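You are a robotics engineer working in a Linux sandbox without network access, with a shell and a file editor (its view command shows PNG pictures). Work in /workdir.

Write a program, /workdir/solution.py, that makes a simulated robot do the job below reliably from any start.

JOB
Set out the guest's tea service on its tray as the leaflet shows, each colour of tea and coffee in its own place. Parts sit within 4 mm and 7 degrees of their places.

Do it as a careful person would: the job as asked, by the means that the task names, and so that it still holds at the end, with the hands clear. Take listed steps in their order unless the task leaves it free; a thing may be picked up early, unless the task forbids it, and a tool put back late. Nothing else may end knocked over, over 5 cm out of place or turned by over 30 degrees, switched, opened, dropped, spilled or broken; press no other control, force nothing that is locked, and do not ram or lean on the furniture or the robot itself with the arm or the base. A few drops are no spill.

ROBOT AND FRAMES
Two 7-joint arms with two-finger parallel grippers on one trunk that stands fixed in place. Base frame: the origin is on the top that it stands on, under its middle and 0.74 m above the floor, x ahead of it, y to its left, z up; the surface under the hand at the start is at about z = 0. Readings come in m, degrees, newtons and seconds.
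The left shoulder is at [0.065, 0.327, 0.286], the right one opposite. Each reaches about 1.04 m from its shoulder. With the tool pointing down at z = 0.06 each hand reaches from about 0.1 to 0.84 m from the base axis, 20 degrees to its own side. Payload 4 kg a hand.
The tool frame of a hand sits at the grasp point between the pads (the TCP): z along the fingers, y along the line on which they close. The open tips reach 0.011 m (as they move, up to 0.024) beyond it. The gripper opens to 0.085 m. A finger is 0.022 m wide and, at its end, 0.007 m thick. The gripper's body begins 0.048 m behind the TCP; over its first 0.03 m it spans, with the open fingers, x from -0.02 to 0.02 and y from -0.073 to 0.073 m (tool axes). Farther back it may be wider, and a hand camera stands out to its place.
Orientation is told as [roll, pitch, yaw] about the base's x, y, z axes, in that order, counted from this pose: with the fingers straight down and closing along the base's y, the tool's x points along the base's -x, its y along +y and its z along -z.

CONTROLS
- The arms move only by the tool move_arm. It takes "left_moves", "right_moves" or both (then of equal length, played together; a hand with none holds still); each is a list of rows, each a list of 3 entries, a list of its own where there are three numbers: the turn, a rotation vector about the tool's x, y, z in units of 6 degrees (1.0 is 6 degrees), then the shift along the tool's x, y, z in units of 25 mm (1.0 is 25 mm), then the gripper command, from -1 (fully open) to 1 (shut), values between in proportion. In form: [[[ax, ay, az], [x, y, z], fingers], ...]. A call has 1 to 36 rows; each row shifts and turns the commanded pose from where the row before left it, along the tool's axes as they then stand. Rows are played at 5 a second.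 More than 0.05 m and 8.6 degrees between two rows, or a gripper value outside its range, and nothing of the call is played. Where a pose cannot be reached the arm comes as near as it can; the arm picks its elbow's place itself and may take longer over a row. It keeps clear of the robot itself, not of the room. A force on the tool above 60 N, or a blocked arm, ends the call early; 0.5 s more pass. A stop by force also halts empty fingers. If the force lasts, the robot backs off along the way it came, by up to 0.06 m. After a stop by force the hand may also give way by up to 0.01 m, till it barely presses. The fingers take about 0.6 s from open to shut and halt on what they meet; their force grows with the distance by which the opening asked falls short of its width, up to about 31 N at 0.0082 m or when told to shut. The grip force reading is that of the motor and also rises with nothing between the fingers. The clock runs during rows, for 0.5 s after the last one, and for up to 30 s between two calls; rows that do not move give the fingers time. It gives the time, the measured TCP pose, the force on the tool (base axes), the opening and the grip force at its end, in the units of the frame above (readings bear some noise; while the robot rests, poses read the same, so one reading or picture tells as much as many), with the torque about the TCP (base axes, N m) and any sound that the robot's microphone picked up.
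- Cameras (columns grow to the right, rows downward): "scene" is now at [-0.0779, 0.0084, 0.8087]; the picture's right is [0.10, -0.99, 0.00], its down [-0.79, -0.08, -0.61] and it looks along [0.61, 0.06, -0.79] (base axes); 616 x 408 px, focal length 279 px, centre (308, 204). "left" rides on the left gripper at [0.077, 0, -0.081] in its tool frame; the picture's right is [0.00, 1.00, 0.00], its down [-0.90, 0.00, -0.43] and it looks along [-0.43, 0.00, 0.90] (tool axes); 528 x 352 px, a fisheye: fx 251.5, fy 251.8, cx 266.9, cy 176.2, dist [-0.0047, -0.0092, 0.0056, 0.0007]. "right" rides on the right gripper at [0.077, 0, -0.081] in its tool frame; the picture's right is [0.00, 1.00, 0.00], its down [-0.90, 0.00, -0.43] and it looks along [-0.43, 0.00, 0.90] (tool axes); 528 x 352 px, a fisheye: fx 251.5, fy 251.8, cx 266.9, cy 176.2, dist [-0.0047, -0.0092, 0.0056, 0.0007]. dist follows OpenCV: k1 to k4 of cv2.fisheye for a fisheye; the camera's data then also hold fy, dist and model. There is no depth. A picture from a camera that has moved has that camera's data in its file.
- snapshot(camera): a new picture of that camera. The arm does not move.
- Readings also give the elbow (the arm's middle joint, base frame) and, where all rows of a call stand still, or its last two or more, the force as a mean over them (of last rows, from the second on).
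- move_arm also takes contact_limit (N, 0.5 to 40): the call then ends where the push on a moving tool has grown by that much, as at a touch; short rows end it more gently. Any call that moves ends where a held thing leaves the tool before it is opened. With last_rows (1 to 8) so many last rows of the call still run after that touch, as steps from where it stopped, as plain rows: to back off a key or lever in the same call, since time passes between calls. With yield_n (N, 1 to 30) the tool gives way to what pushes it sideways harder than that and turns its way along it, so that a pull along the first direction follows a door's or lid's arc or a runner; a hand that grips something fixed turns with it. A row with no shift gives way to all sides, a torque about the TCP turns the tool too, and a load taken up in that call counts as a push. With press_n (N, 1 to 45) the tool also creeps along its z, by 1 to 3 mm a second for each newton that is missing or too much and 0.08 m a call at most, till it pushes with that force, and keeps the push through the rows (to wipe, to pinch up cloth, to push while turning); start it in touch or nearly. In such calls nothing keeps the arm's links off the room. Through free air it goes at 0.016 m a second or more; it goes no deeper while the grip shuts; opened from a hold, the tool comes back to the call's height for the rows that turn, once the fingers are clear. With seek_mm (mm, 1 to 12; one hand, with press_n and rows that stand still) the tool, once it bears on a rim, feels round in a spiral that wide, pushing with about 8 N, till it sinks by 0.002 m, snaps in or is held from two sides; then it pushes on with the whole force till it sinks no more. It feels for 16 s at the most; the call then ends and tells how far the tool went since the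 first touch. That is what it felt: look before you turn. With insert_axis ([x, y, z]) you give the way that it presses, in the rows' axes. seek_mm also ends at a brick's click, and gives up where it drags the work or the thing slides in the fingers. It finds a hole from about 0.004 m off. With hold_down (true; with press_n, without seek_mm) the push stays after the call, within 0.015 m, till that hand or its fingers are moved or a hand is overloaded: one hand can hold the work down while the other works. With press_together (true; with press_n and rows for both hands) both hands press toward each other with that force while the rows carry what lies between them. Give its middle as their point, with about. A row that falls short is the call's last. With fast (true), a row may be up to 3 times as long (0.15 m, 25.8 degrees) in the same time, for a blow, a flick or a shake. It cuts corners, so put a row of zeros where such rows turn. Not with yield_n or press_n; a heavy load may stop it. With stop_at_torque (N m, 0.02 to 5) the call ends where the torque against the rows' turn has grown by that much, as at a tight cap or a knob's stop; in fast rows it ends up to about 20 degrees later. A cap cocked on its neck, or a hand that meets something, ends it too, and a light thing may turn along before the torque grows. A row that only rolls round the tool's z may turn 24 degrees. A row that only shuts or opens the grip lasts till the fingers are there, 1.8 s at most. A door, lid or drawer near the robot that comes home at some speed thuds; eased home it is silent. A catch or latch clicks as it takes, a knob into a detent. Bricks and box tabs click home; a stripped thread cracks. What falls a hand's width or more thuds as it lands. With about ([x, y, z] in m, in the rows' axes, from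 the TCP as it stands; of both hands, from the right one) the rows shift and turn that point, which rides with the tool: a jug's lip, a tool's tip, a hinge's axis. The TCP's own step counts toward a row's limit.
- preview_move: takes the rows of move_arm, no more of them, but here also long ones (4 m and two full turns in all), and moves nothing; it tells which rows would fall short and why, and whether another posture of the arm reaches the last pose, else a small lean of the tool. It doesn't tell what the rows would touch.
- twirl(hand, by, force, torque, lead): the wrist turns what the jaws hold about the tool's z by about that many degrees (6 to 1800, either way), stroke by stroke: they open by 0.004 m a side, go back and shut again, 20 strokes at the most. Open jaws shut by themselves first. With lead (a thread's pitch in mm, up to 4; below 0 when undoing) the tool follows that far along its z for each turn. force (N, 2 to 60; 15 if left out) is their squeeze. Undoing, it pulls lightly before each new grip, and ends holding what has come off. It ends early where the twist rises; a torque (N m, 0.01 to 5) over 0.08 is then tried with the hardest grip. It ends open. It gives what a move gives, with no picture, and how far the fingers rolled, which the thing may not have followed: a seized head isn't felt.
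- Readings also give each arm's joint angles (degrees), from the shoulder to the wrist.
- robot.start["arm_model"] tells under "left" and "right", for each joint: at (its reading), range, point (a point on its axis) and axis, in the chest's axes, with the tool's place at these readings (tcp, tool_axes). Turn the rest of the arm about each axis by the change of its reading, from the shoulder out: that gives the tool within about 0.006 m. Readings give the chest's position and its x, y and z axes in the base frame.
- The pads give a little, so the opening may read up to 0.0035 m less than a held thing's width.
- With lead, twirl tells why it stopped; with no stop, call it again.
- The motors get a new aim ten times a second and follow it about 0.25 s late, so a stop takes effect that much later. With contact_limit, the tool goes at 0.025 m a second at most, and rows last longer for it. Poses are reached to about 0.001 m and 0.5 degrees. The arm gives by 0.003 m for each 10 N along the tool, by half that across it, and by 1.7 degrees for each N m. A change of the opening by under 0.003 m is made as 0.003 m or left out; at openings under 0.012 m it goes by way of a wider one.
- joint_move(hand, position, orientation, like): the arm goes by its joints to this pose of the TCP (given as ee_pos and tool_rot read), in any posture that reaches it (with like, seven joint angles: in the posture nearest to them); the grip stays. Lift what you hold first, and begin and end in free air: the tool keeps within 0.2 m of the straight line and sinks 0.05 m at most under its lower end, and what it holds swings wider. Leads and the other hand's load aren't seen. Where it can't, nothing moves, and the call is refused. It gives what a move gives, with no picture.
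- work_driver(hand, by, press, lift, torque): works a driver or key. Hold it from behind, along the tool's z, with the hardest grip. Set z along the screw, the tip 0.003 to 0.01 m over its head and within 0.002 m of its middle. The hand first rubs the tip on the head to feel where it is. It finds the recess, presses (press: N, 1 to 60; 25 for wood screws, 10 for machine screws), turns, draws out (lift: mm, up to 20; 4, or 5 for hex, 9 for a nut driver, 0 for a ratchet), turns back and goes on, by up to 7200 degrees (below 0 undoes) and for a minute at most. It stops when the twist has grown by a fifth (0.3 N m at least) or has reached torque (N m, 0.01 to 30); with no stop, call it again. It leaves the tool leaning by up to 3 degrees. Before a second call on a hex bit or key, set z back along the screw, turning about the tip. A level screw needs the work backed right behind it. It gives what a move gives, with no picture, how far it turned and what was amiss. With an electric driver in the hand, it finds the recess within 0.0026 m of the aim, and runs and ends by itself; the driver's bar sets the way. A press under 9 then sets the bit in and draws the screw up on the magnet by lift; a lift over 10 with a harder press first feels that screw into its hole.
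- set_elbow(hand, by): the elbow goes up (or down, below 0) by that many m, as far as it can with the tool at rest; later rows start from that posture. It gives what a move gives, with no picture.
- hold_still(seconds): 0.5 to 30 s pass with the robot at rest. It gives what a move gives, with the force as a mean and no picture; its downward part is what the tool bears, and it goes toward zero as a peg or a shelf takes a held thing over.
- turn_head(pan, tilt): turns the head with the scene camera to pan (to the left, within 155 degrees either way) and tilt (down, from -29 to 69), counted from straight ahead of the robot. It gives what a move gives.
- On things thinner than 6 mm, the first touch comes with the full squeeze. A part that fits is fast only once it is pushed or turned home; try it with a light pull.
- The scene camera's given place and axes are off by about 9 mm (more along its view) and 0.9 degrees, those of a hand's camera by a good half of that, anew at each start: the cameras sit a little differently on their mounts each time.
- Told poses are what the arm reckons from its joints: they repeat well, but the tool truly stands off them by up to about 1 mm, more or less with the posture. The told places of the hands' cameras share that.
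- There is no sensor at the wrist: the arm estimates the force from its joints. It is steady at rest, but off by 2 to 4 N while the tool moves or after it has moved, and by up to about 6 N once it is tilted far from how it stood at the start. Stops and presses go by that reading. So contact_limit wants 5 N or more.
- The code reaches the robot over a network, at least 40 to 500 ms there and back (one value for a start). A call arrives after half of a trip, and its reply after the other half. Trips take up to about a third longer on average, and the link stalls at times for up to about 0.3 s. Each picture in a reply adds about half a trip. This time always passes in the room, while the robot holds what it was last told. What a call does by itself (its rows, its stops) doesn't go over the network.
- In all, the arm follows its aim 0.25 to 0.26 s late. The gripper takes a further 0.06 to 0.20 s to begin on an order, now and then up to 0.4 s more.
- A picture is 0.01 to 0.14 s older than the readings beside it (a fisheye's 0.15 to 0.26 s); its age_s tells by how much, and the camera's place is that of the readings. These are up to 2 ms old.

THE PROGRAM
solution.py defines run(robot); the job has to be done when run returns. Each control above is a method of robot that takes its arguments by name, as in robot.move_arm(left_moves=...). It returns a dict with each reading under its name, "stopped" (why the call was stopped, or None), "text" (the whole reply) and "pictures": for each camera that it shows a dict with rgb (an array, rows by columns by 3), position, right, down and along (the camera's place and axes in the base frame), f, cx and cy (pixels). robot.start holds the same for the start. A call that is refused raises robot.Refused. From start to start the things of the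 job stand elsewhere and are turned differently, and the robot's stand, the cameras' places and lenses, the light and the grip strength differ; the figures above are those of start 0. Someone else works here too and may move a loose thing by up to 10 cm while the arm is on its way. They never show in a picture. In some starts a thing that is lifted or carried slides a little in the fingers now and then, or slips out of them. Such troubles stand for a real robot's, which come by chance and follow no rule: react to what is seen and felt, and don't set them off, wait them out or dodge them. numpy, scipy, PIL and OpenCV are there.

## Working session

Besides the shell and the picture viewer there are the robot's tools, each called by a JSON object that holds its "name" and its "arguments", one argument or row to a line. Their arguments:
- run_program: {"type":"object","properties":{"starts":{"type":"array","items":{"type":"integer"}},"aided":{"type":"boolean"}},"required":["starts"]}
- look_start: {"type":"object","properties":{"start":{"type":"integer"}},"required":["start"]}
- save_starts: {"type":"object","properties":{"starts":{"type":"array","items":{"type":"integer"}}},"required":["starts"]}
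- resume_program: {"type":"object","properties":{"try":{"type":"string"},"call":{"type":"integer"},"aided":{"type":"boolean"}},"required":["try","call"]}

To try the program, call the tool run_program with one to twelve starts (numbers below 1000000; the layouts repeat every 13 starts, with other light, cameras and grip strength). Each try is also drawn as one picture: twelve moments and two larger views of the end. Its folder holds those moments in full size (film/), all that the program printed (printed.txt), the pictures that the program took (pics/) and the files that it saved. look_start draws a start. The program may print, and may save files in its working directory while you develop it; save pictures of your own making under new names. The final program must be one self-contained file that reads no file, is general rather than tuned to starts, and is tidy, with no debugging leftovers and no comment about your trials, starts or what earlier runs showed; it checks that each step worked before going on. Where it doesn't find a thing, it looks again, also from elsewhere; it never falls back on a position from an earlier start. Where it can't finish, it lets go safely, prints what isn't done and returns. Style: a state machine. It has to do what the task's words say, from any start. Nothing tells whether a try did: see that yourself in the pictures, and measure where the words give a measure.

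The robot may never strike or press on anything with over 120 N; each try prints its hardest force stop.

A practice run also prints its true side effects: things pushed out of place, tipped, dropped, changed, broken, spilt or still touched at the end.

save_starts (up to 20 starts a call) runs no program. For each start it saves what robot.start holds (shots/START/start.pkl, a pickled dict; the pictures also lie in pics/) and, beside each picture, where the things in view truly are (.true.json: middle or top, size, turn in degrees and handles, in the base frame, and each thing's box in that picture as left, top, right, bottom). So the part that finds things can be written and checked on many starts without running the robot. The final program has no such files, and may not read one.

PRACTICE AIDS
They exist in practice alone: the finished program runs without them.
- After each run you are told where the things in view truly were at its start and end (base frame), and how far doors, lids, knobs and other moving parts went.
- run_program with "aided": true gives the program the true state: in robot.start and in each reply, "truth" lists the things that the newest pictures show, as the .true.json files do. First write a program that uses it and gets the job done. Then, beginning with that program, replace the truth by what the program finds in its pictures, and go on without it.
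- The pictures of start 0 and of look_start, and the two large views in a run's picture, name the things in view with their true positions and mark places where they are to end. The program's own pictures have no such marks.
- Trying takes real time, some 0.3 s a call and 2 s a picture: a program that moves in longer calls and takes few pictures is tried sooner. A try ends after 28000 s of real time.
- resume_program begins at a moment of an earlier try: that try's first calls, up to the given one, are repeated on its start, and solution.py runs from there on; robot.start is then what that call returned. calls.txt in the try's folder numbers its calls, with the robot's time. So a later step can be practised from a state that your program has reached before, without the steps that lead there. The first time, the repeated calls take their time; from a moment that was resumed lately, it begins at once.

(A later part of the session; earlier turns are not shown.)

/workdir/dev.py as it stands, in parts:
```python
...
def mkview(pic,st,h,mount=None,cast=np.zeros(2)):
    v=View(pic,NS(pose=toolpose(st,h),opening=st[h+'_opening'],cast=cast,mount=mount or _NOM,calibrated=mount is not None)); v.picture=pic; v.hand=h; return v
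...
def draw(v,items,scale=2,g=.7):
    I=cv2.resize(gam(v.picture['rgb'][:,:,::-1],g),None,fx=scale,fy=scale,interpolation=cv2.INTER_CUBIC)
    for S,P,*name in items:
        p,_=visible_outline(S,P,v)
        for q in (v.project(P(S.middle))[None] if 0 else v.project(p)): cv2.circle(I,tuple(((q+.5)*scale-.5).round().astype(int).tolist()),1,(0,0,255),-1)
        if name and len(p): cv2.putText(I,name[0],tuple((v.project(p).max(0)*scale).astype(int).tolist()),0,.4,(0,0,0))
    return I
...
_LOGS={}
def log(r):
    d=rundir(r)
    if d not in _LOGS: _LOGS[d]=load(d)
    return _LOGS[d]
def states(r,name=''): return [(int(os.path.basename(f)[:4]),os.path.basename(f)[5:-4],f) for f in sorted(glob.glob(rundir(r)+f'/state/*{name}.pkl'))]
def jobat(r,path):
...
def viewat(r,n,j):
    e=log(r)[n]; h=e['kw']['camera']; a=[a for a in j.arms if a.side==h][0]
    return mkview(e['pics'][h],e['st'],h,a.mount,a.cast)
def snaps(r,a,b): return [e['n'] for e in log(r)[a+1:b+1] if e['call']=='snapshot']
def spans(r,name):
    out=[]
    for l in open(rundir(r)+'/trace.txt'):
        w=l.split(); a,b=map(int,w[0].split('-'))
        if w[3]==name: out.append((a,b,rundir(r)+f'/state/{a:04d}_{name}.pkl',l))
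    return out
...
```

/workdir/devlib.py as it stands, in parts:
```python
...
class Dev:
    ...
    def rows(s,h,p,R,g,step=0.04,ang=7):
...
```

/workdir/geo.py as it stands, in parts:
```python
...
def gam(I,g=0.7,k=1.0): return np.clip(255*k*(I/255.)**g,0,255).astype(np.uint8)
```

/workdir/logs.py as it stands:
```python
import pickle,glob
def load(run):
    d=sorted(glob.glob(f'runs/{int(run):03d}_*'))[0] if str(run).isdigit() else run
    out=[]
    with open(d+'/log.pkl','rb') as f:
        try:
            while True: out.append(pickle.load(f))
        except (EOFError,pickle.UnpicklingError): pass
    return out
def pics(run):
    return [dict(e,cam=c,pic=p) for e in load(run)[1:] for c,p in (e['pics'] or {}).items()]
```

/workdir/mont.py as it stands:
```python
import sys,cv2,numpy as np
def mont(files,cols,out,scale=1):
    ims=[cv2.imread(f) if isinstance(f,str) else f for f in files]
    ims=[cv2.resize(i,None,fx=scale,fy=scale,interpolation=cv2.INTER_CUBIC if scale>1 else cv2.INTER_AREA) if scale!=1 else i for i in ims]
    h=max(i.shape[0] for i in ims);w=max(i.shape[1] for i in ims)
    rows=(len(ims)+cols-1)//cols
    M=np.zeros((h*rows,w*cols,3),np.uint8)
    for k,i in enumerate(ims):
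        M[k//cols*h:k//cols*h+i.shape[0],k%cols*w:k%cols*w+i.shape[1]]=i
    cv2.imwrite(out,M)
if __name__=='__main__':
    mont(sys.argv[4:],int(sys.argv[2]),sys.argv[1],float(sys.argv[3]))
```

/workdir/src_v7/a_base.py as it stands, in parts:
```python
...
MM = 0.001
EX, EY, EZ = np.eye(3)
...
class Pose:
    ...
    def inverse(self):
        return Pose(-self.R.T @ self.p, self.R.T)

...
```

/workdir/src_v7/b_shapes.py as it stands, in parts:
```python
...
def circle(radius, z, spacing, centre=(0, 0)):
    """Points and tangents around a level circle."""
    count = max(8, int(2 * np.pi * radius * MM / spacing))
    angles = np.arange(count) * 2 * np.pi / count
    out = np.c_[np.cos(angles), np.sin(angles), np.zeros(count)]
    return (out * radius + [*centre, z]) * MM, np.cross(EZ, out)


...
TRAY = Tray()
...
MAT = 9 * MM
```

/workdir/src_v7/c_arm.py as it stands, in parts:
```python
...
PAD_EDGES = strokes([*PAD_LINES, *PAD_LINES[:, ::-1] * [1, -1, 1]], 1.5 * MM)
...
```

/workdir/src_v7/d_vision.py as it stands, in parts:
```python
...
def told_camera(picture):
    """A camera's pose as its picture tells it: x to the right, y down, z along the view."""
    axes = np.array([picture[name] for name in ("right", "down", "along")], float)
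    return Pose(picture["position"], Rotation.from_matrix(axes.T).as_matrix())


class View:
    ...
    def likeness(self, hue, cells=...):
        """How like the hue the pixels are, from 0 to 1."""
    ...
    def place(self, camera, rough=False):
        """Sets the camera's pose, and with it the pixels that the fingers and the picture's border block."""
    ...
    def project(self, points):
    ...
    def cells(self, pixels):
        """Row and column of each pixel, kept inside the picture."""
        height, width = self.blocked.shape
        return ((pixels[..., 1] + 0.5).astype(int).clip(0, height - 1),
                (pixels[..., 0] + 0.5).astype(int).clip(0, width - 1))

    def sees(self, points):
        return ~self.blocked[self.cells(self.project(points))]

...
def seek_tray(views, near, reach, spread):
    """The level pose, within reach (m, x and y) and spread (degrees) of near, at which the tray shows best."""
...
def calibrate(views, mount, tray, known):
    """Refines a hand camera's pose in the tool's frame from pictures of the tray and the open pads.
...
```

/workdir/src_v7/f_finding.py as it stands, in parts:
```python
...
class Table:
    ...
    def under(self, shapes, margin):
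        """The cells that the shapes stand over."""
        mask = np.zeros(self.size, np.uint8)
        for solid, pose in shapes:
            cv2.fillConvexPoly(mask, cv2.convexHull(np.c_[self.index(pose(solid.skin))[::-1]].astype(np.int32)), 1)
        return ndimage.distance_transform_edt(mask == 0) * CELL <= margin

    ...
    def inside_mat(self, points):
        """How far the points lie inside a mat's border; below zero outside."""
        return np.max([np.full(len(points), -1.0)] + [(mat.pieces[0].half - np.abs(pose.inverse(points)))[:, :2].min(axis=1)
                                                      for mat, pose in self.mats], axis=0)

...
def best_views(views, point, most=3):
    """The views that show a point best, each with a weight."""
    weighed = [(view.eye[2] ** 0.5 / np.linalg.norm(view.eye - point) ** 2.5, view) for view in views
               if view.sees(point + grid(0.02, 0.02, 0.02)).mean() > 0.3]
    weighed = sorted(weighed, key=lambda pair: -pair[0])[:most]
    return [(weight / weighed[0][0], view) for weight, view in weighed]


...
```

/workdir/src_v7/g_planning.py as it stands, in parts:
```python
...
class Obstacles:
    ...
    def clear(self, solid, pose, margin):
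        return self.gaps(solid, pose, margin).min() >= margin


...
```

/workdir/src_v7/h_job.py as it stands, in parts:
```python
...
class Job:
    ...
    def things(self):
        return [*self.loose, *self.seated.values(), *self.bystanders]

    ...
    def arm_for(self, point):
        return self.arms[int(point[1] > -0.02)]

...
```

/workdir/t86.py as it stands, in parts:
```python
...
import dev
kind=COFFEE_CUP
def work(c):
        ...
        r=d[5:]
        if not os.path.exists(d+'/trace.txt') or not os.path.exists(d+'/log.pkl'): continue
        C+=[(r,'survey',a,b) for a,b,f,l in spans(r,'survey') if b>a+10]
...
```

```bash
cd /workdir && cat t86.out; cat > t87.py <<'E'
import pickle,numpy as np,collections
R=pickle.load(open('cups.pkl','rb'))
best={}
for g in R:
    if g['d']<.03:
        k=(g['c'],g['tc'])
        if k not in best or g['merit']+g['support']>best[k]['merit']+best[k]['support']: best[k]=g
f=lambda g:f"{g['c'][0][1:]} {g['c'][1]} {g['c'][2]} {g['mid'].round(3)} tilt {g['tilt']:.0f}/{g['tt']} d {g['d']*1e3:.0f} m {g['merit']:.2f} s {g['support']:.2f} ev {np.round(g['ev'],2)}"
B=sorted(best.values(),key=lambda g:g['merit']); print(len(B),'true; percentiles',np.percentile([g['merit'] for g in B],[0,10,50]).round(2),np.percentile([g['support'] for g in B],[0,10,50]).round(2))
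for g in B[:26]: print(f(g))
print('FALSE'); seen=set()
F=sorted([g for g in R if g['d']>.04],key=lambda g:-g['merit']-g['support']); n=0
for g in F:
    k=(g['c'][0],tuple((g['mid'][:2]/.03).round()))
    if k in seen: continue
    seen.add(k); print(f(g)); n+=1
    if n>22: break
E
python3 t87.py
```

```text
63

real	11m5.824s
user	21m14.113s
sys	0m3.651s
101 true; percentiles [0.15 0.37 0.65] [0.25 0.45 0.77]
32_start52 search 357 [ 0.695 -0.292  0.037] tilt 0/0 d 13 m 0.15 s 0.25 ev [0.14 0.65 2.17]
32_start54 search 404 [0.724 0.34  0.025] tilt 10/180 d 10 m 0.19 s 0.32 ev [0.22 0.71 2.54]
32_start53 search 438 [ 0.67  -0.079  0.025] tilt 86/86 d 9 m 0.21 s 0.33 ev [0.25 0.04 2.61]
32_start60 search 246 [0.689 0.195 0.029] tilt 86/0 d 25 m 0.21 s 0.31 ev [0.22 0.1  2.63]
32_start53 survey 444 [ 0.673 -0.081  0.028] tilt 0/86 d 7 m 0.24 s 0.29 ev [0.23 0.61 2.21]
32_start53 survey 371 [ 0.674 -0.08   0.028] tilt 0/86 d 6 m 0.26 s 0.29 ev [0.25 0.61 2.2 ]
32_start53 survey 444 [0.715 0.31  0.028] tilt 0/61 d 6 m 0.26 s 0.37 ev [0.25 0.88 2.34]
32_start53 survey 371 [0.717 0.306 0.028] tilt 0/61 d 7 m 0.26 s 0.33 ev [0.25 0.91 2.31]
32_start52 search 411 [ 0.577 -0.042  0.04 ] tilt 86/56 d 13 m 0.29 s 0.44 ev [0.28 0.92 2.51]
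24_start62 survey 6 [0.738 0.011 0.022] tilt 86/85 d 15 m 0.35 s 0.41 ev [0.34 0.67 2.03]
32_start61 survey 447 [0.722 0.411 0.022] tilt 86/86 d 0 m 0.37 s 0.57 ev [0.36 0.91 2.55]
32_start61 survey 378 [0.722 0.412 0.023] tilt 86/86 d 1 m 0.38 s 0.54 ev [0.37 0.91 2.55]
32_start61 search 370 [0.723 0.411 0.022] tilt 86/86 d 1 m 0.40 s 0.61 ev [0.39 0.93 2.78]
29_start75 survey 6 [0.725 0.017 0.022] tilt 86/86 d 0 m 0.43 s 0.59 ev [0.42 0.9  2.3 ]
32_start53 survey 6 [ 0.678 -0.074  0.037] tilt 88/86 d 12 m 0.45 s 0.45 ev [0.51 0.56 2.33]
32_start57 search 304 [0.713 0.159 0.022] tilt 86/86 d 1 m 0.52 s 0.70 ev [0.51 0.83 2.8 ]
29_start66 survey 6 [ 0.679 -0.078  0.025] tilt 86/86 d 0 m 0.55 s 0.68 ev [0.54 0.93 2.26]
24_start56 survey 574 [0.676 0.052 0.037] tilt 0/1 d 2 m 0.56 s 0.65 ev [0.52 0.86 2.24]
32_start58 search 323 [0.654 0.081 0.044] tilt 86/86 d 15 m 0.56 s 0.68 ev [0.54 0.7  2.47]
32_start60 search 401 [0.649 0.141 0.044] tilt 86/86 d 15 m 0.56 s 0.70 ev [0.55 0.97 2.54]
32_start61 survey 447 [0.597 0.476 0.044] tilt 0/0 d 1 m 0.57 s 0.72 ev [0.53 0.88 2.7 ]
32_start54 survey 484 [0.598 0.326 0.044] tilt 0/0 d 1 m 0.58 s 0.78 ev [0.55 0.83 2.73]
29_start64 survey 6 [0.728 0.338 0.028] tilt 0/0 d 0 m 0.58 s 0.71 ev [0.55 0.74 2.2 ]
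24_start56 survey 574 [ 0.721 -0.054  0.037] tilt 0/0 d 0 m 0.59 s 0.71 ev [0.55 0.81 2.11]
29_start71 survey 12 [0.72  0.353 0.028] tilt 0/0 d 0 m 0.59 s 0.80 ev [0.55 0.4  2.72]
24_start61 survey 6 [0.722 0.332 0.028] tilt 0/0 d 0 m 0.59 s 0.76 ev [0.55 0.57 2.6 ]
FALSE
29_start65 survey 6 [0.317 0.537 0.039] tilt 100/0 d 807 m 0.51 s 0.66 ev [0.61 0.32 0.64]
32_start53 survey 444 [ 0.701 -0.307  0.023] tilt 86/86 d 229 m 0.49 s 0.50 ev [0.48 0.75 1.2 ]
29_start65 survey 6 [0.347 0.538 0.028] tilt 100/0 d 795 m 0.40 s 0.59 ev [0.47 0.94 0.91]
24_start62 survey 6 [0.127 0.729 0.028] tilt 0/0 d 761 m 0.32 s 0.52 ev [0.3  0.81 0.58]
32_start57 search 304 [0.63  0.304 0.037] tilt 86/86 d 169 m 0.41 s 0.41 ev [0.4  0.71 2.45]
29_start70 survey 6 [0.207 0.776 0.028] tilt 0/0 d 853 m 0.33 s 0.48 ev [0.31 0.75 0.48]
32_start58 search 323 [0.618 0.324 0.042] tilt 86/0 d 154 m 0.36 s 0.43 ev [0.35 0.92 2.04]
32_start52 search 411 [ 0.631 -0.002  0.028] tilt 86/56 d 57 m 0.34 s 0.44 ev [0.34 0.23 2.78]
32_start54 search 404 [0.632 0.275 0.028] tilt 86/180 d 109 m 0.38 s 0.41 ev [0.37 0.15 2.98]
32_start57 search 304 [0.63  0.338 0.037] tilt 86/86 d 199 m 0.39 s 0.38 ev [0.38 0.68 2.22]
29_start76 survey 6 [0.425 0.436 0.028] tilt 103/0 d 605 m 0.33 s 0.44 ev [0.41 0.94 1.  ]
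24_start56 survey 574 [ 0.087 -0.042  0.028] tilt 0/1 d 597 m 0.32 s 0.45 ev [0.3  0.81 0.3 ]
32_start56 search 237 [0.607 0.286 0.047] tilt 86/81 d 158 m 0.37 s 0.38 ev [0.36 0.93 1.68]
32_start57 search 245 [0.596 0.28  0.036] tilt 86/0 d 231 m 0.35 s 0.37 ev [0.34 0.95 2.2 ]
24_start56 survey 604 [ 0.369 -0.331  0.028] tilt 0/0 d 447 m 0.32 s 0.37 ev [0.3  0.18 0.77]
24_start59 survey 6 [0.255 0.693 0.028] tilt 0/0 d 614 m 0.27 s 0.42 ev [0.26 0.34 1.33]
32_start52 search 411 [ 0.63  -0.071  0.037] tilt 86/56 d 57 m 0.30 s 0.38 ev [0.29 0.6  2.82]
29_start72 survey 6 [0.634 0.91  0.028] tilt 90/0 d 675 m 0.31 s 0.35 ev [0.32 0.39 2.32]
32_start60 search 246 [0.582 0.418 0.036] tilt 86/0 d 270 m 0.32 s 0.33 ev [0.31 0.95 2.21]
29_start72 survey 6 [0.664 0.91  0.027] tilt 90/0 d 674 m 0.29 s 0.35 ev [0.31 0.35 1.72]
29_start71 survey 12 [0.475 0.901 0.021] tilt 86/0 d 600 m 0.30 s 0.34 ev [0.3  0.19 1.76]
24_start56 survey 14 [0.193 0.618 0.028] tilt 0/0 d 736 m 0.26 s 0.38 ev [0.24 0.61 0.45]
29_start67 survey 6 [0.084 0.568 0.028] tilt 0/0 d 744 m 0.23 s 0.40 ev [0.22 0.82 0.29]
```

```bash
cd /workdir && cat > t88.py <<'E'
# t88.py RUN:state:n:x,y ... : the best views of a point in that state, with the white likeness
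from dev import *
kind=eval(os.environ.get('KIND','COFFEE_CUP')); rows=[]
for arg in sys.argv[1:]:
    r,name,n,p=arg.split(':'); a,b,f,l=[s for s in spans(r,name) if s[0]==int(n)][0]; p=np.r_[[float(x) for x in p.split(',')],0.027][:3]
    j=jobat(r,[s for s in states(r) if s[0]>=b][0][2]); V=[viewat(r,n,j) for n in snaps(r,a,b)]; ims=[]
    for w,v in best_views(V,p):
        c=v.project(p); h_=np.linalg.norm(v.project(p+v.axes[0]*.07)-c); size=250; s=size/2/h_; M=np.array([[s,0,size/2-c[0]*s],[0,s,size/2-c[1]*s]])
        im=cv2.warpAffine(gam(v.picture['rgb'][:,:,::-1]),M,(size,size),flags=cv2.INTER_CUBIC); cv2.putText(im,f'{r[-2:]}:{n} {w:.2f}',(5,20),0,.6,(0,0,255),2)
        L=np.dstack([v.likeness(kind.hue)*160,v.likeness(kind.hue)*160,np.linalg.norm(v.flow,axis=2)*255]).clip(0,255).astype(np.uint8)
        ims+=[im,cv2.warpAffine(L,M,(size,size))]
    while len(ims)<6: ims.append(ims[0]*0)
    rows.append(np.hstack(ims))
cv2.imwrite('v/a.png',np.vstack(rows))
E
python3 t88.py 032_start53:survey:6:0.679,-0.079 032_start53:survey:371:0.679,-0.079 024_start62:survey:6:0.726,0.016 029_start75:survey:6:0.726,0.016 032_start61:search:370:0.722,0.411
```

```text
(no output)
```

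View /workdir/v/a.png

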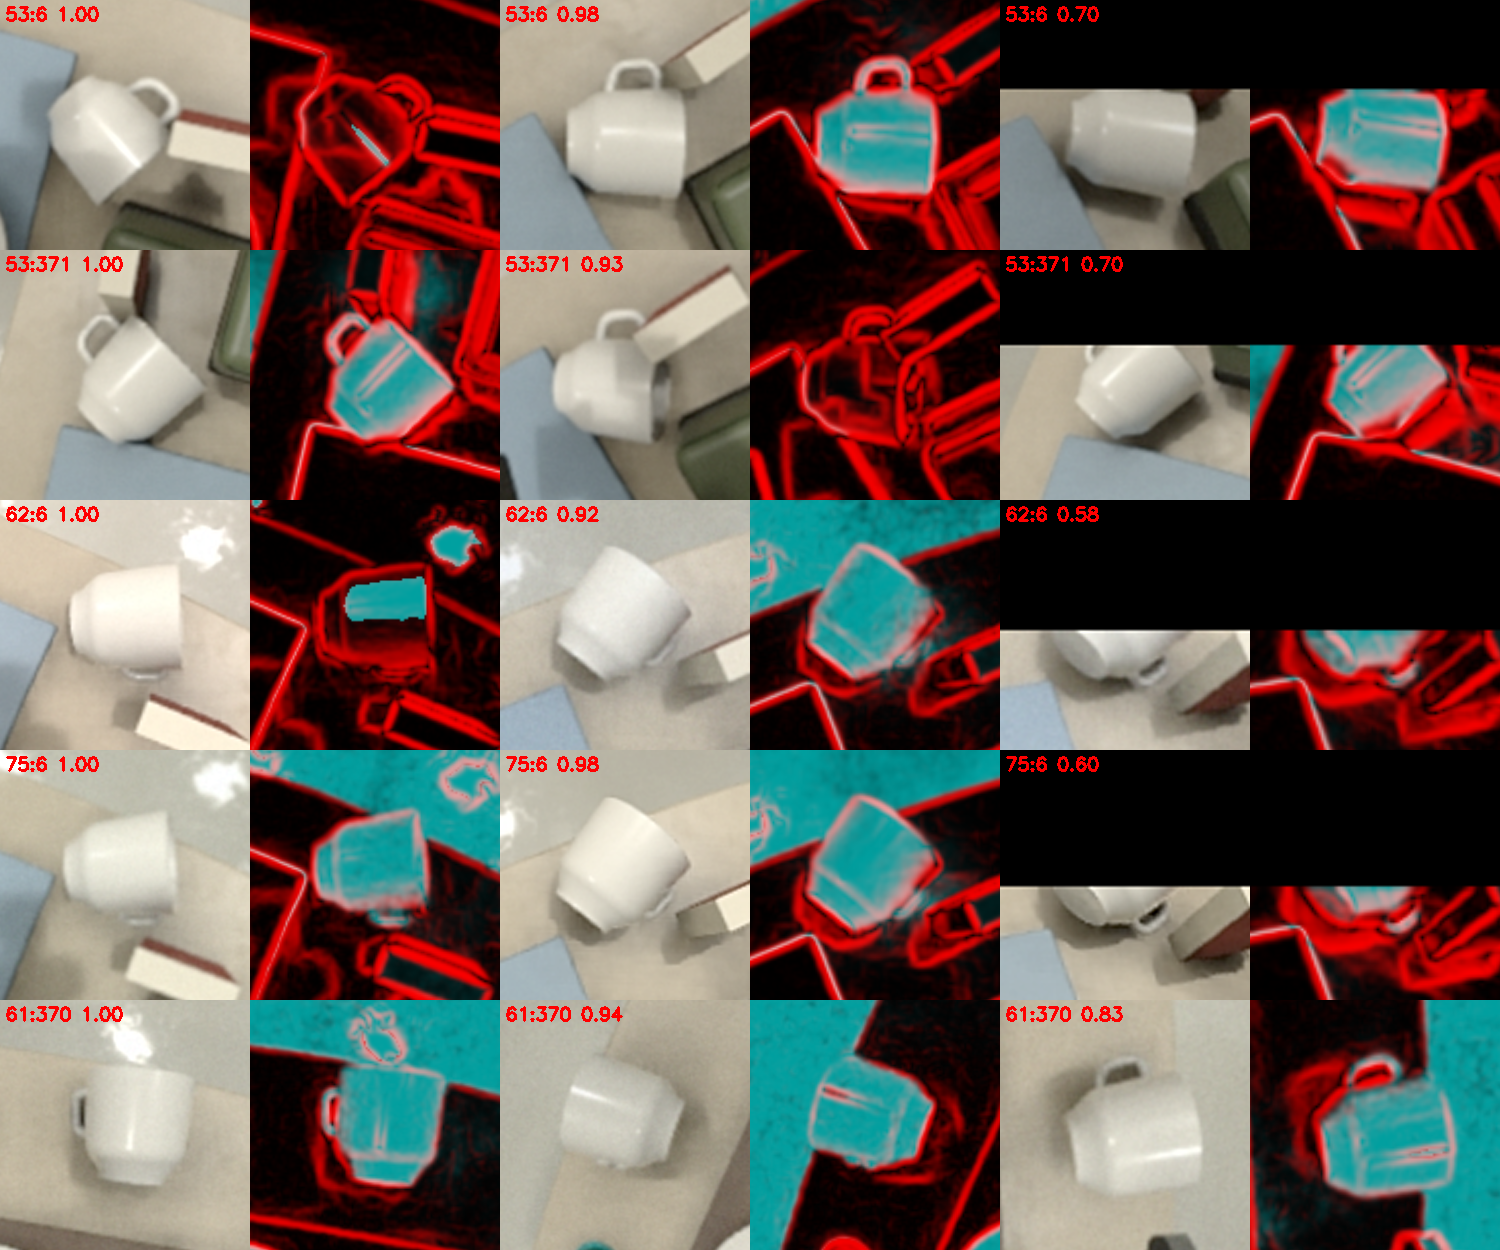

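```bash
cd /workdir && cat > t89.py <<'E'
# per-view chroma of bare table and mat, less the camera's cast
from dev import *
import dev
for d in sys.argv[1:]:
  for dd in sorted(glob.glob('runs/'+d)):
    r=dd[5:]
    if not os.path.exists(dd+'/log.pkl'): continue
    sp=spans(r,'survey')
    if not sp: continue
    a,b,f,l=sp[0]; j=jobat(r,[s for s in states(r) if s[0]>=b][0][2]); V=[viewat(r,n,j) for n in snaps(r,a,b)]; t=j.table
    if t is None: continue
    taken=t.under([(TRAY,t.tray),*t.mats,*(x.shape for x in j.things())],.03)
    bare=t.cells[(ndimage.binary_erosion(t.top,iterations=8)&~taken&~t.behind_leaflet).ravel()][::5]
    mat=t.cells[(t.inside_mat(t.cells)>.01)&~t.under([x.shape for x in j.things()],.02).ravel()][::5]+EZ*MAT
    print(r,'tray y',round(t.tray.p[1],2),{a.side:a.cast.round(3).tolist() for a in j.arms})
    for h in('right','left'):
        o=[];m=[]
        for v in V:
            if v.hand!=h: continue
            for P,O in((bare,o),(mat,m)):
                q=P[v.sees(P)&(np.linalg.norm(P-v.eye,axis=1)<.5)]
                if len(q)>30: O.append(np.median(v.chroma[v.cells(v.project(q))],axis=0)-v.cast)
        print('   ',h,'table',np.median(o,0).round(3),'range',np.ptp(o,axis=0).round(3),'mat',np.median(m,0).round(3) if m else '',np.ptp(m,axis=0).round(3) if m else '')
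    dev._LOGS.clear()
E
python3 t89.py 032_start53 024_start6[0-3] '029_*'
```

```text
032_start53 tray y 0.37 {'right': [0.0, 0.0], 'left': [0.023, -0.084]}
    right table [ 0.085 -0.185] range [0.088 0.15 ] mat [-0.122  0.056] [0.007 0.003]
    left table [ 0.063 -0.103] range [0.06  0.026] mat [-0.147  0.132] [0.014 0.014]
024_start60 tray y 0.45 {'right': [0.037, -0.104], 'left': [0.006, -0.095]}
    right table [ 0.053 -0.08 ] range [0.013 0.031] mat [-0.148  0.137] [0.018 0.01 ]
    left table [ 0.059 -0.095] range [0.023 0.024] mat [-0.145  0.136] [0.024 0.009]
024_start61 tray y 0.47 {'right': [0.025, -0.109], 'left': [0.015, -0.093]}
    right table [ 0.055 -0.133] range [0.003 0.075] mat [-0.154  0.145] [0.018 0.012]
    left table [ 0.057 -0.094] range [0.038 0.081] mat [-0.149  0.141] [0.024 0.011]
024_start62 tray y 0.46 {'right': [0.0, 0.0], 'left': [0.004, -0.043]}
    right table [ 0.097 -0.176] range [0.034 0.006] mat [-0.097  0.062] [0.012 0.006]
    left table [ 0.062 -0.1  ] range [0.029 0.019] mat [-0.145  0.138] [0.011 0.006]
024_start63 tray y -0.04 {'right': [0.045, -0.129], 'left': [-0.003, -0.1]}
    right table [ 0.069 -0.105] range [0.016 0.032] mat [-0.148  0.14 ] [0.015 0.013]
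    left table [ 0.062 -0.105] range [0.014 0.02 ] mat [-0.149  0.141] [0.023 0.016]
029_start64 tray y 0.36 {'right': [0.019, -0.081], 'left': [-0.009, -0.039]}
    right table [ 0.059 -0.095] range [0.003 0.011] mat [-0.144  0.138] [0.011 0.006]
    left table [ 0.059 -0.094] range [0.073 0.019] mat [-0.147  0.138] [0.01  0.006]
029_start65 tray y 0.07 {'right': [-0.053, -0.065], 'left': [0.075, -0.103]}
    right table [ 0.058 -0.095] range [0.015 0.031] mat [-0.15   0.141] [0.022 0.011]
    left table [ 0.064 -0.104] range [0.013 0.02 ] mat [-0.144  0.138] [0.011 0.009]
029_start66 tray y 0.37 {'right': [0.004, -0.005], 'left': [0.007, -0.037]}
    right table [ 0.062 -0.097] range [0.085 0.154] mat [-0.143  0.137] [0.012 0.006]
    left table [ 0.062 -0.101] range [0.077 0.018] mat [-0.146  0.138] [0.012 0.005]
029_start67 tray y 0.31 {'right': [-0.018, -0.078], 'left': [0.033, -0.094]}
    right table [ 0.07  -0.106] range [0.032 0.051] mat [-0.14   0.128] [0.015 0.02 ]
    left table [ 0.065 -0.101] range [0.019 0.037] mat [-0.14   0.128] [0.024 0.029]
029_start69 tray y 0.32 {'right': [-0.041, -0.047], 'left': [0.0, -0.06]}
    right table [ 0.061 -0.098] range [0.004 0.017] mat [-0.146  0.137] [0.011 0.003]
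    left table [ 0.062 -0.099] range [0.005 0.014] mat [-0.144  0.136] [0.008 0.003]
029_start70 tray y 0.31 {'right': [0.054, -0.156], 'left': [0.026, -0.135]}
    right table [ 0.065 -0.093] range [0.006 0.013] mat [-0.144  0.146] [0.017 0.008]
    left table [ 0.064 -0.101] range [0.006 0.018] mat [-0.145  0.139] [0.009 0.006]
029_start71 tray y 0.46 {'right': [0.057, -0.134], 'left': [0.082, -0.143]}
    right table [ 0.062 -0.098] range [0.052 0.105] mat [-0.142  0.141] [0.017 0.008]
    left table [ 0.062 -0.102] range [0.05  0.023] mat [-0.146  0.141] [0.013 0.011]
029_start72 tray y 0.47 {'right': [-0.004, -0.063], 'left': [0.086, -0.129]}
    right table [ 0.062 -0.101] range [0.008 0.026] mat [-0.142  0.135] [0.018 0.009]
    left table [ 0.063 -0.102] range [0.066 0.013] mat [-0.145  0.137] [0.012 0.005]
029_start73 tray y 0.45 {'right': [0.023, -0.109], 'left': [-0.058, -0.074]}
    right table [ 0.059 -0.094] range [0.015 0.033] mat [-0.143  0.135] [0.022 0.01 ]
    left table [ 0.059 -0.094] range [0.024 0.025] mat [-0.143  0.134] [0.026 0.011]
029_start74 tray y 0.46 {'right': [0.039, -0.087], 'left': [0.054, -0.094]}
    right table [ 0.042 -0.08 ] range [0.084 0.06 ] mat [-0.139  0.132] [0.016 0.009]
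    left table [ 0.059 -0.101] range [0.055 0.066] mat [-0.146  0.136] [0.017 0.011]
029_start75 tray y 0.47 {'right': [0.001, -0.086], 'left': [0.023, -0.092]}
    right table [ 0.063 -0.102] range [0.023 0.049] mat [-0.142  0.135] [0.016 0.007]
    left table [ 0.061 -0.101] range [0.03  0.015] mat [-0.144  0.136] [0.011 0.006]
029_start76 tray y -0.03 {'right': [0.05, -0.128], 'left': [0.016, -0.098]}
    right table [ 0.062 -0.097] range [0.085 0.154] mat [-0.148  0.142] [0.02  0.004]
    left table [ 0.063 -0.101] range [0.003 0.006] mat [-0.145  0.139] [0.006 0.004]
```

```bash
cd /workdir && cat > t90.py <<'E'
# calibration support of both cameras in first surveys
from dev import *
import dev
for d in sys.argv[1:]:
  for dd in sorted(glob.glob('runs/'+d)):
    r=dd[5:]
    if not os.path.exists(dd+'/log.pkl') or not spans(r,'survey'): continue
    a,b,f,l=spans(r,'survey')[0]; j=jobat(r,f); j1=jobat(r,[s for s in states(r) if s[0]>=b][0][2]); S=snaps(r,a,b); o=f'{r} y{j.tray.p[1]:.2f} '
    for arm in sorted(j.arms,key=lambda arm: arm is not j.arm_for(j.tray.p+EY*.1)):
        V=[mkview(log(r)[n]['pics'][arm.side],log(r)[n]['st'],arm.side) for n in S if log(r)[n]['kw']['camera']==arm.side]
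        known=any(x.calibrated for x in j.arms)
        tray=j.tray if known else seek_tray(V[:3],j.tray,(.05,.05),6)[1]
        m,fit=calibrate(V,arm.mount,tray,known); arm.calibrated=True; j.tray=fit.pose
        was=[x for x in j1.arms if x.side==arm.side][0]
        o+=f' | {arm.side} n{len(V)} support {fit.support:.2f} count {fit.count} {was.calibrated} dp {((m.p-_NOM.p)/MM).round(1)}'
    print(o); dev._LOGS.clear()
E
sed -i 's/^import dev$/import dev; _NOM=dev._NOM/' t90.py; python3 t90.py '032_*' '029_*' '024_start6*'
```

```text
Traceback (most recent call last):
  File "/workdir/t90.py", line 13, in <module>
    m,fit=calibrate(V,arm.mount,tray,known); arm.calibrated=True; j.tray=fit.pose
          ~~~~~~~~~^^^^^^^^^^^^^^^^^^^^^^^^
  File "<string>", line 869, in calibrate
TypeError: unsupported operand type(s) for @: 'NoneType' and 'Pose'
```

```bash
cd /workdir && sed -i 's/calibrate(V,arm.mount,tray,known)/calibrate(V,_NOM,tray,known)/' t90.py; cat devser.py | head -40; grep -n "mount" src/c_arm.py;  python3 t90.py '032_*' '029_*' '024_start6*'
```

```text
# ---- dev state (de)serialisation
import pickle as _pk, os as _os
_NAMED={id(v):k for k,v in list(globals().items()) if isinstance(v,(Kind,Solid,Hold))}
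_g=unit(np.array([-0.4305,0,0.9026])); _NOM=Pose([.077,0,-.0815],np.array([[0,1,0],np.cross(_g,[0,1,0]),_g]).T)
_SWAP={}
def _flat(o,memo):
    if id(o) in _NAMED: return ('@name',_NAMED[id(o)])
    if isinstance(o,Place): return ('@place',LEAFLET_STEPS.index(o))
    if isinstance(o,Arm): return ('@arm',o.side)
    if isinstance(o,State): return ('@state',o.name)
    if isinstance(o,(Rig,View,Table)): return None
    if isinstance(o,Counter): return ('@counter',[(_flat(k,memo),v) for k,v in o.items()])
    if isinstance(o,dict): return ('@dict',[(_flat(k,memo),_flat(v,memo)) for k,v in o.items()])
    if isinstance(o,(list,tuple,set)): return ('@'+type(o).__name__,[_flat(x,memo) for x in o])
    if type(o).__name__ in globals() and hasattr(o,'__dict__'):
        if id(o) in memo: return ('@ref',id(o))
        memo[id(o)]=o; return ('@obj',type(o).__name__,id(o),{k:_flat(v,memo) for k,v in o.__dict__.items()})
    return o
def _un(o,memo,arms):
    if not isinstance(o,tuple): return o
    u=lambda x:_un(x,memo,arms); t=o[0]
    if t=='@name': return globals()[o[1]]
    if t=='@place': return LEAFLET_STEPS[_SWAP.get(o[1],o[1])]
    if t=='@arm': return arms[o[1]]
    if t=='@state': return State[o[1]]
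    if t=='@counter': return Counter({u(k):v for k,v in o[1]})
    if t=='@dict': return {u(k):u(v) for k,v in o[1]}
    if t in('@list','@tuple','@set'): return {'@list':list,'@tuple':tuple,'@set':set}[t](u(x) for x in o[1])
    if t=='@ref': return memo[o[1]]
    c=globals()[o[1]]; x=memo[o[2]]=c.__new__(c); x.__dict__.update({k:u(v) for k,v in o[3].items()}); return x
def _save(job,name):
    _os.makedirs('state',exist_ok=True); memo={}
    d=dict(job={k:_flat(v,memo) for k,v in job.__dict__.items()},arms={a.side:(a.mount and (a.mount.p,a.mount.R,a.calibrated),a.cast,a.asked,a.aimed.p,a.aimed.R) for a in job.arms},
           table=job.table and {k:_flat(v,memo) for k,v in job.table.__dict__.items() if k not in('cells','filled')})
    import gzip
    with gzip.open(f'state/{REC.n:04d}_{name}.pkl','wb',1) as f: _pk.dump(d,f)
def _restore(job,path):
    import gzip
    _SWAP.clear(); _SWAP.update({12:13,13:12,15:16,16:15,17:18,18:17} if int(path.split('runs/')[1][:3])<32 else {})
109:    aimed and asked are the pose and the opening last commanded; mount is the camera's pose in the tool's frame."""
115:        self.mount, self.cast, self.calibrated = None, np.zeros(2), False
266:        self.mount = self.mount or self.pose.inverse @ told_camera(picture)
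032_start52 y0.06  | left n8 support 0.95 count 3116 True dp [-8.4 -3.7 -0.5] | right n7 support 0.91 count 2676 True dp [ 6.4  3.7 -7.3]
032_start53 y0.36  | left n11 support 0.93 count 3553 True dp [ 2.1  1.3 -6.1] | right n4 support 0.70 count 1436 False dp [-2.2  3.3  3.2]
032_start54 y0.32  | left n9 support 0.94 count 2940 True dp [-7.3  2.4 -2.8] | right n6 support 0.82 count 1953 True dp [0.3 2.  4.2]
032_start56 y0.32  | left n9 support 0.94 count 3267 True dp [3.4 1.8 1.3] | right n6 support 0.91 count 1853 True dp [-6.8 -2.8 -3.8]
032_start57 y0.31  | left n9 support 0.93 count 3105 True dp [-3.4 -4.5 -1.9] | right n6 support 0.88 count 1886 True dp [-2.   1.5  0.2]
032_start58 y0.47  | left n11 support 0.95 count 3539 True dp [-5.  -0.   1.9] | right n4 support 0.93 count 1514 True dp [-3.7 -3.4  1.7]
032_start60 y0.44  | left n11 support 0.96 count 3607 True dp [-0.2  0.1 -4.2] | right n4 support 0.94 count 1504 True dp [-1.2 -2.3 -1.8]
032_start61 y0.47  | left n11 support 0.94 count 3870 True dp [ 4.3 -0.1  1.5] | right n4 support 0.92 count 1519 True dp [0.3 0.6 8.3]
029_start64 y0.36  | left n11 support 0.94 count 3612 True dp [ 1.6  3.1 -2.9] | right n4 support 0.93 count 1470 True dp [0.7 3.9 0.9]
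029_start65 y0.07  | left n8 support 0.96 count 3326 True dp [ 2.   4.9 -0.7] | right n7 support 0.94 count 2573 True dp [-4.3 -3.3 -4. ]
029_start66 y0.36  | left n11 support 0.95 count 3721 True dp [ 1.5 -0.3  1. ] | right n4 support 0.93 count 1432 True dp [-5.9 -0.8 -2. ]
029_start67 y0.32  | left n9 support 0.94 count 3036 True dp [-2.6  8.4 -5.3] | right n6 support 0.91 count 1898 True dp [-7.4  4.1  0.6]
029_start69 y0.31  | left n9 support 0.94 count 3222 True dp [ 4.5  0.5 -4.3] | right n6 support 0.86 count 1908 True dp [-1.3  0.7 -3.2]
029_start70 y0.32  | left n9 support 0.95 count 3162 True dp [-4.7 -1.6  2.6] | right n6 support 0.80 count 1926 True dp [-2.7  2.  -0.8]
029_start71 y0.47  | left n11 support 0.94 count 3779 True dp [-4.  -2.3  6.2] | right n4 support 0.92 count 1529 True dp [ 4.8  0.3 -3.6]
029_start72 y0.46  | left n11 support 0.94 count 3626 True dp [-1.4 -1.4 -2.4] | right n4 support 0.88 count 1512 True dp [ -1.8   2.6 -11.6]
029_start73 y0.45  | left n11 support 0.96 count 3684 True dp [ 3.2  1.7 -5. ] | right n4 support 0.91 count 1533 True dp [ 7.2  0.5 -6. ]
029_start74 y0.47  | left n11 support 0.95 count 3768 True dp [ 6.3  2.5 -5.8] | right n4 support 0.93 count 1508 True dp [-2.8 -2.3  6.5]
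029_start75 y0.46  | left n11 support 0.96 count 3536 True dp [-4.4 -3.6 -1.5] | right n4 support 0.89 count 1513 True dp [-1.4  6.7 -3.7]
029_start76 y-0.03  | left n7 support 0.96 count 3008 True dp [ 4.   1.2 -6.1] | right n8 support 0.95 count 2991 True dp [ 2.1  3.  -2.2]
024_start60 y0.44  | left n10 support 0.96 count 3395 True dp [-0.2  0.1 -4.1] | right n2 support 0.91 count 660 True dp [-1.3 -2.4 -2. ]
024_start61 y0.47  | left n10 support 0.94 count 3640 True dp [ 4.3 -0.1  1.4] | right n2 support 0.93 count 646 True dp [-0.2 -0.2  6.8]
024_start62 y0.47  | left n10 support 0.94 count 3635 True dp [ 7.5 -1.3 -3.7] | right n2 support 0.70 count 648 False dp [-1.7 -0.6  8.9]
024_start63 y-0.03  | left n6 support 0.97 count 2639 True dp [ 2.2  3.8 -1.1] | right n8 support 0.94 count 3101 True dp [ 6.5 -1.3 -6.3]
```

```bash
cd /workdir && cat > t91.py <<'E'
from dev import *
import dev; _NOM=dev._NOM
r=sys.argv[1]
a,b,f,l=spans(r,'survey')[0]; j1=jobat(r,[s for s in states(r) if s[0]>=b][0][2]); S=snaps(r,a,b)
V=[mkview(log(r)[n]['pics']['right'],log(r)[n]['st'],'right') for n in S if log(r)[n]['kw']['camera']=='right']
told=V[0].tool.inverse@told_camera(V[0].picture); m=told
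for i in range(3):
    for v in V: v.place(v.tool@m,rough=True)
    m,fit=calibrate(V,m,j1.tray,True); print(round(fit.support,3),((m.p-told.p)/MM).round(1),np.degrees(Rotation.from_matrix(told.R.T@m.R).as_rotvec()).round(2))
ims=[]
for v in V[:4]:
    I=draw(v,[(TRAY,j1.tray)],1.5)
    for q in v.project(v.tool(PAD_EDGES[0])): cv2.circle(I,tuple(((q+.5)*1.5-.5).round().astype(int).tolist()),1,(0,255,0),-1)
    ims.append(I)
while len(ims)<4: ims.append(ims[0]*0)
cv2.imwrite('v/a.png',np.vstack([np.hstack(ims[:2]),np.hstack(ims[2:4])]))
E
python3 t91.py 024_start62; python3 t91.py 029_start70; python3 t91.py 032_start54;  python3 t91.py 032_start53
```

```text
0.698 [-0.3 -0.4  8. ] [-0.2  -0.04  0.28]
0.701 [-0.3 -0.4  8. ] [-0.19 -0.04  0.28]
0.693 [-0.3 -0.4  8.1] [-0.2  -0.04  0.28]
0.824 [-3.4  2.3 -2.4] [-0.25 -0.37 -0.03]
0.827 [-3.4  2.3 -2.4] [-0.24 -0.37 -0.03]
0.827 [-3.4  2.3 -2.4] [-0.24 -0.38 -0.03]
0.826 [0.7 1.8 4.9] [-0.28  0.09 -0.44]
0.827 [0.7 1.8 4.9] [-0.28  0.09 -0.44]
0.828 [0.7 1.8 4.9] [-0.28  0.09 -0.44]
0.699 [-3.1  2.5  2.8] [ 0.15  1.11 -0.67]
0.701 [-3.1  2.5  2.9] [ 0.15  1.12 -0.68]
0.698 [-3.1  2.5  2.9] [ 0.15  1.11 -0.67]
```

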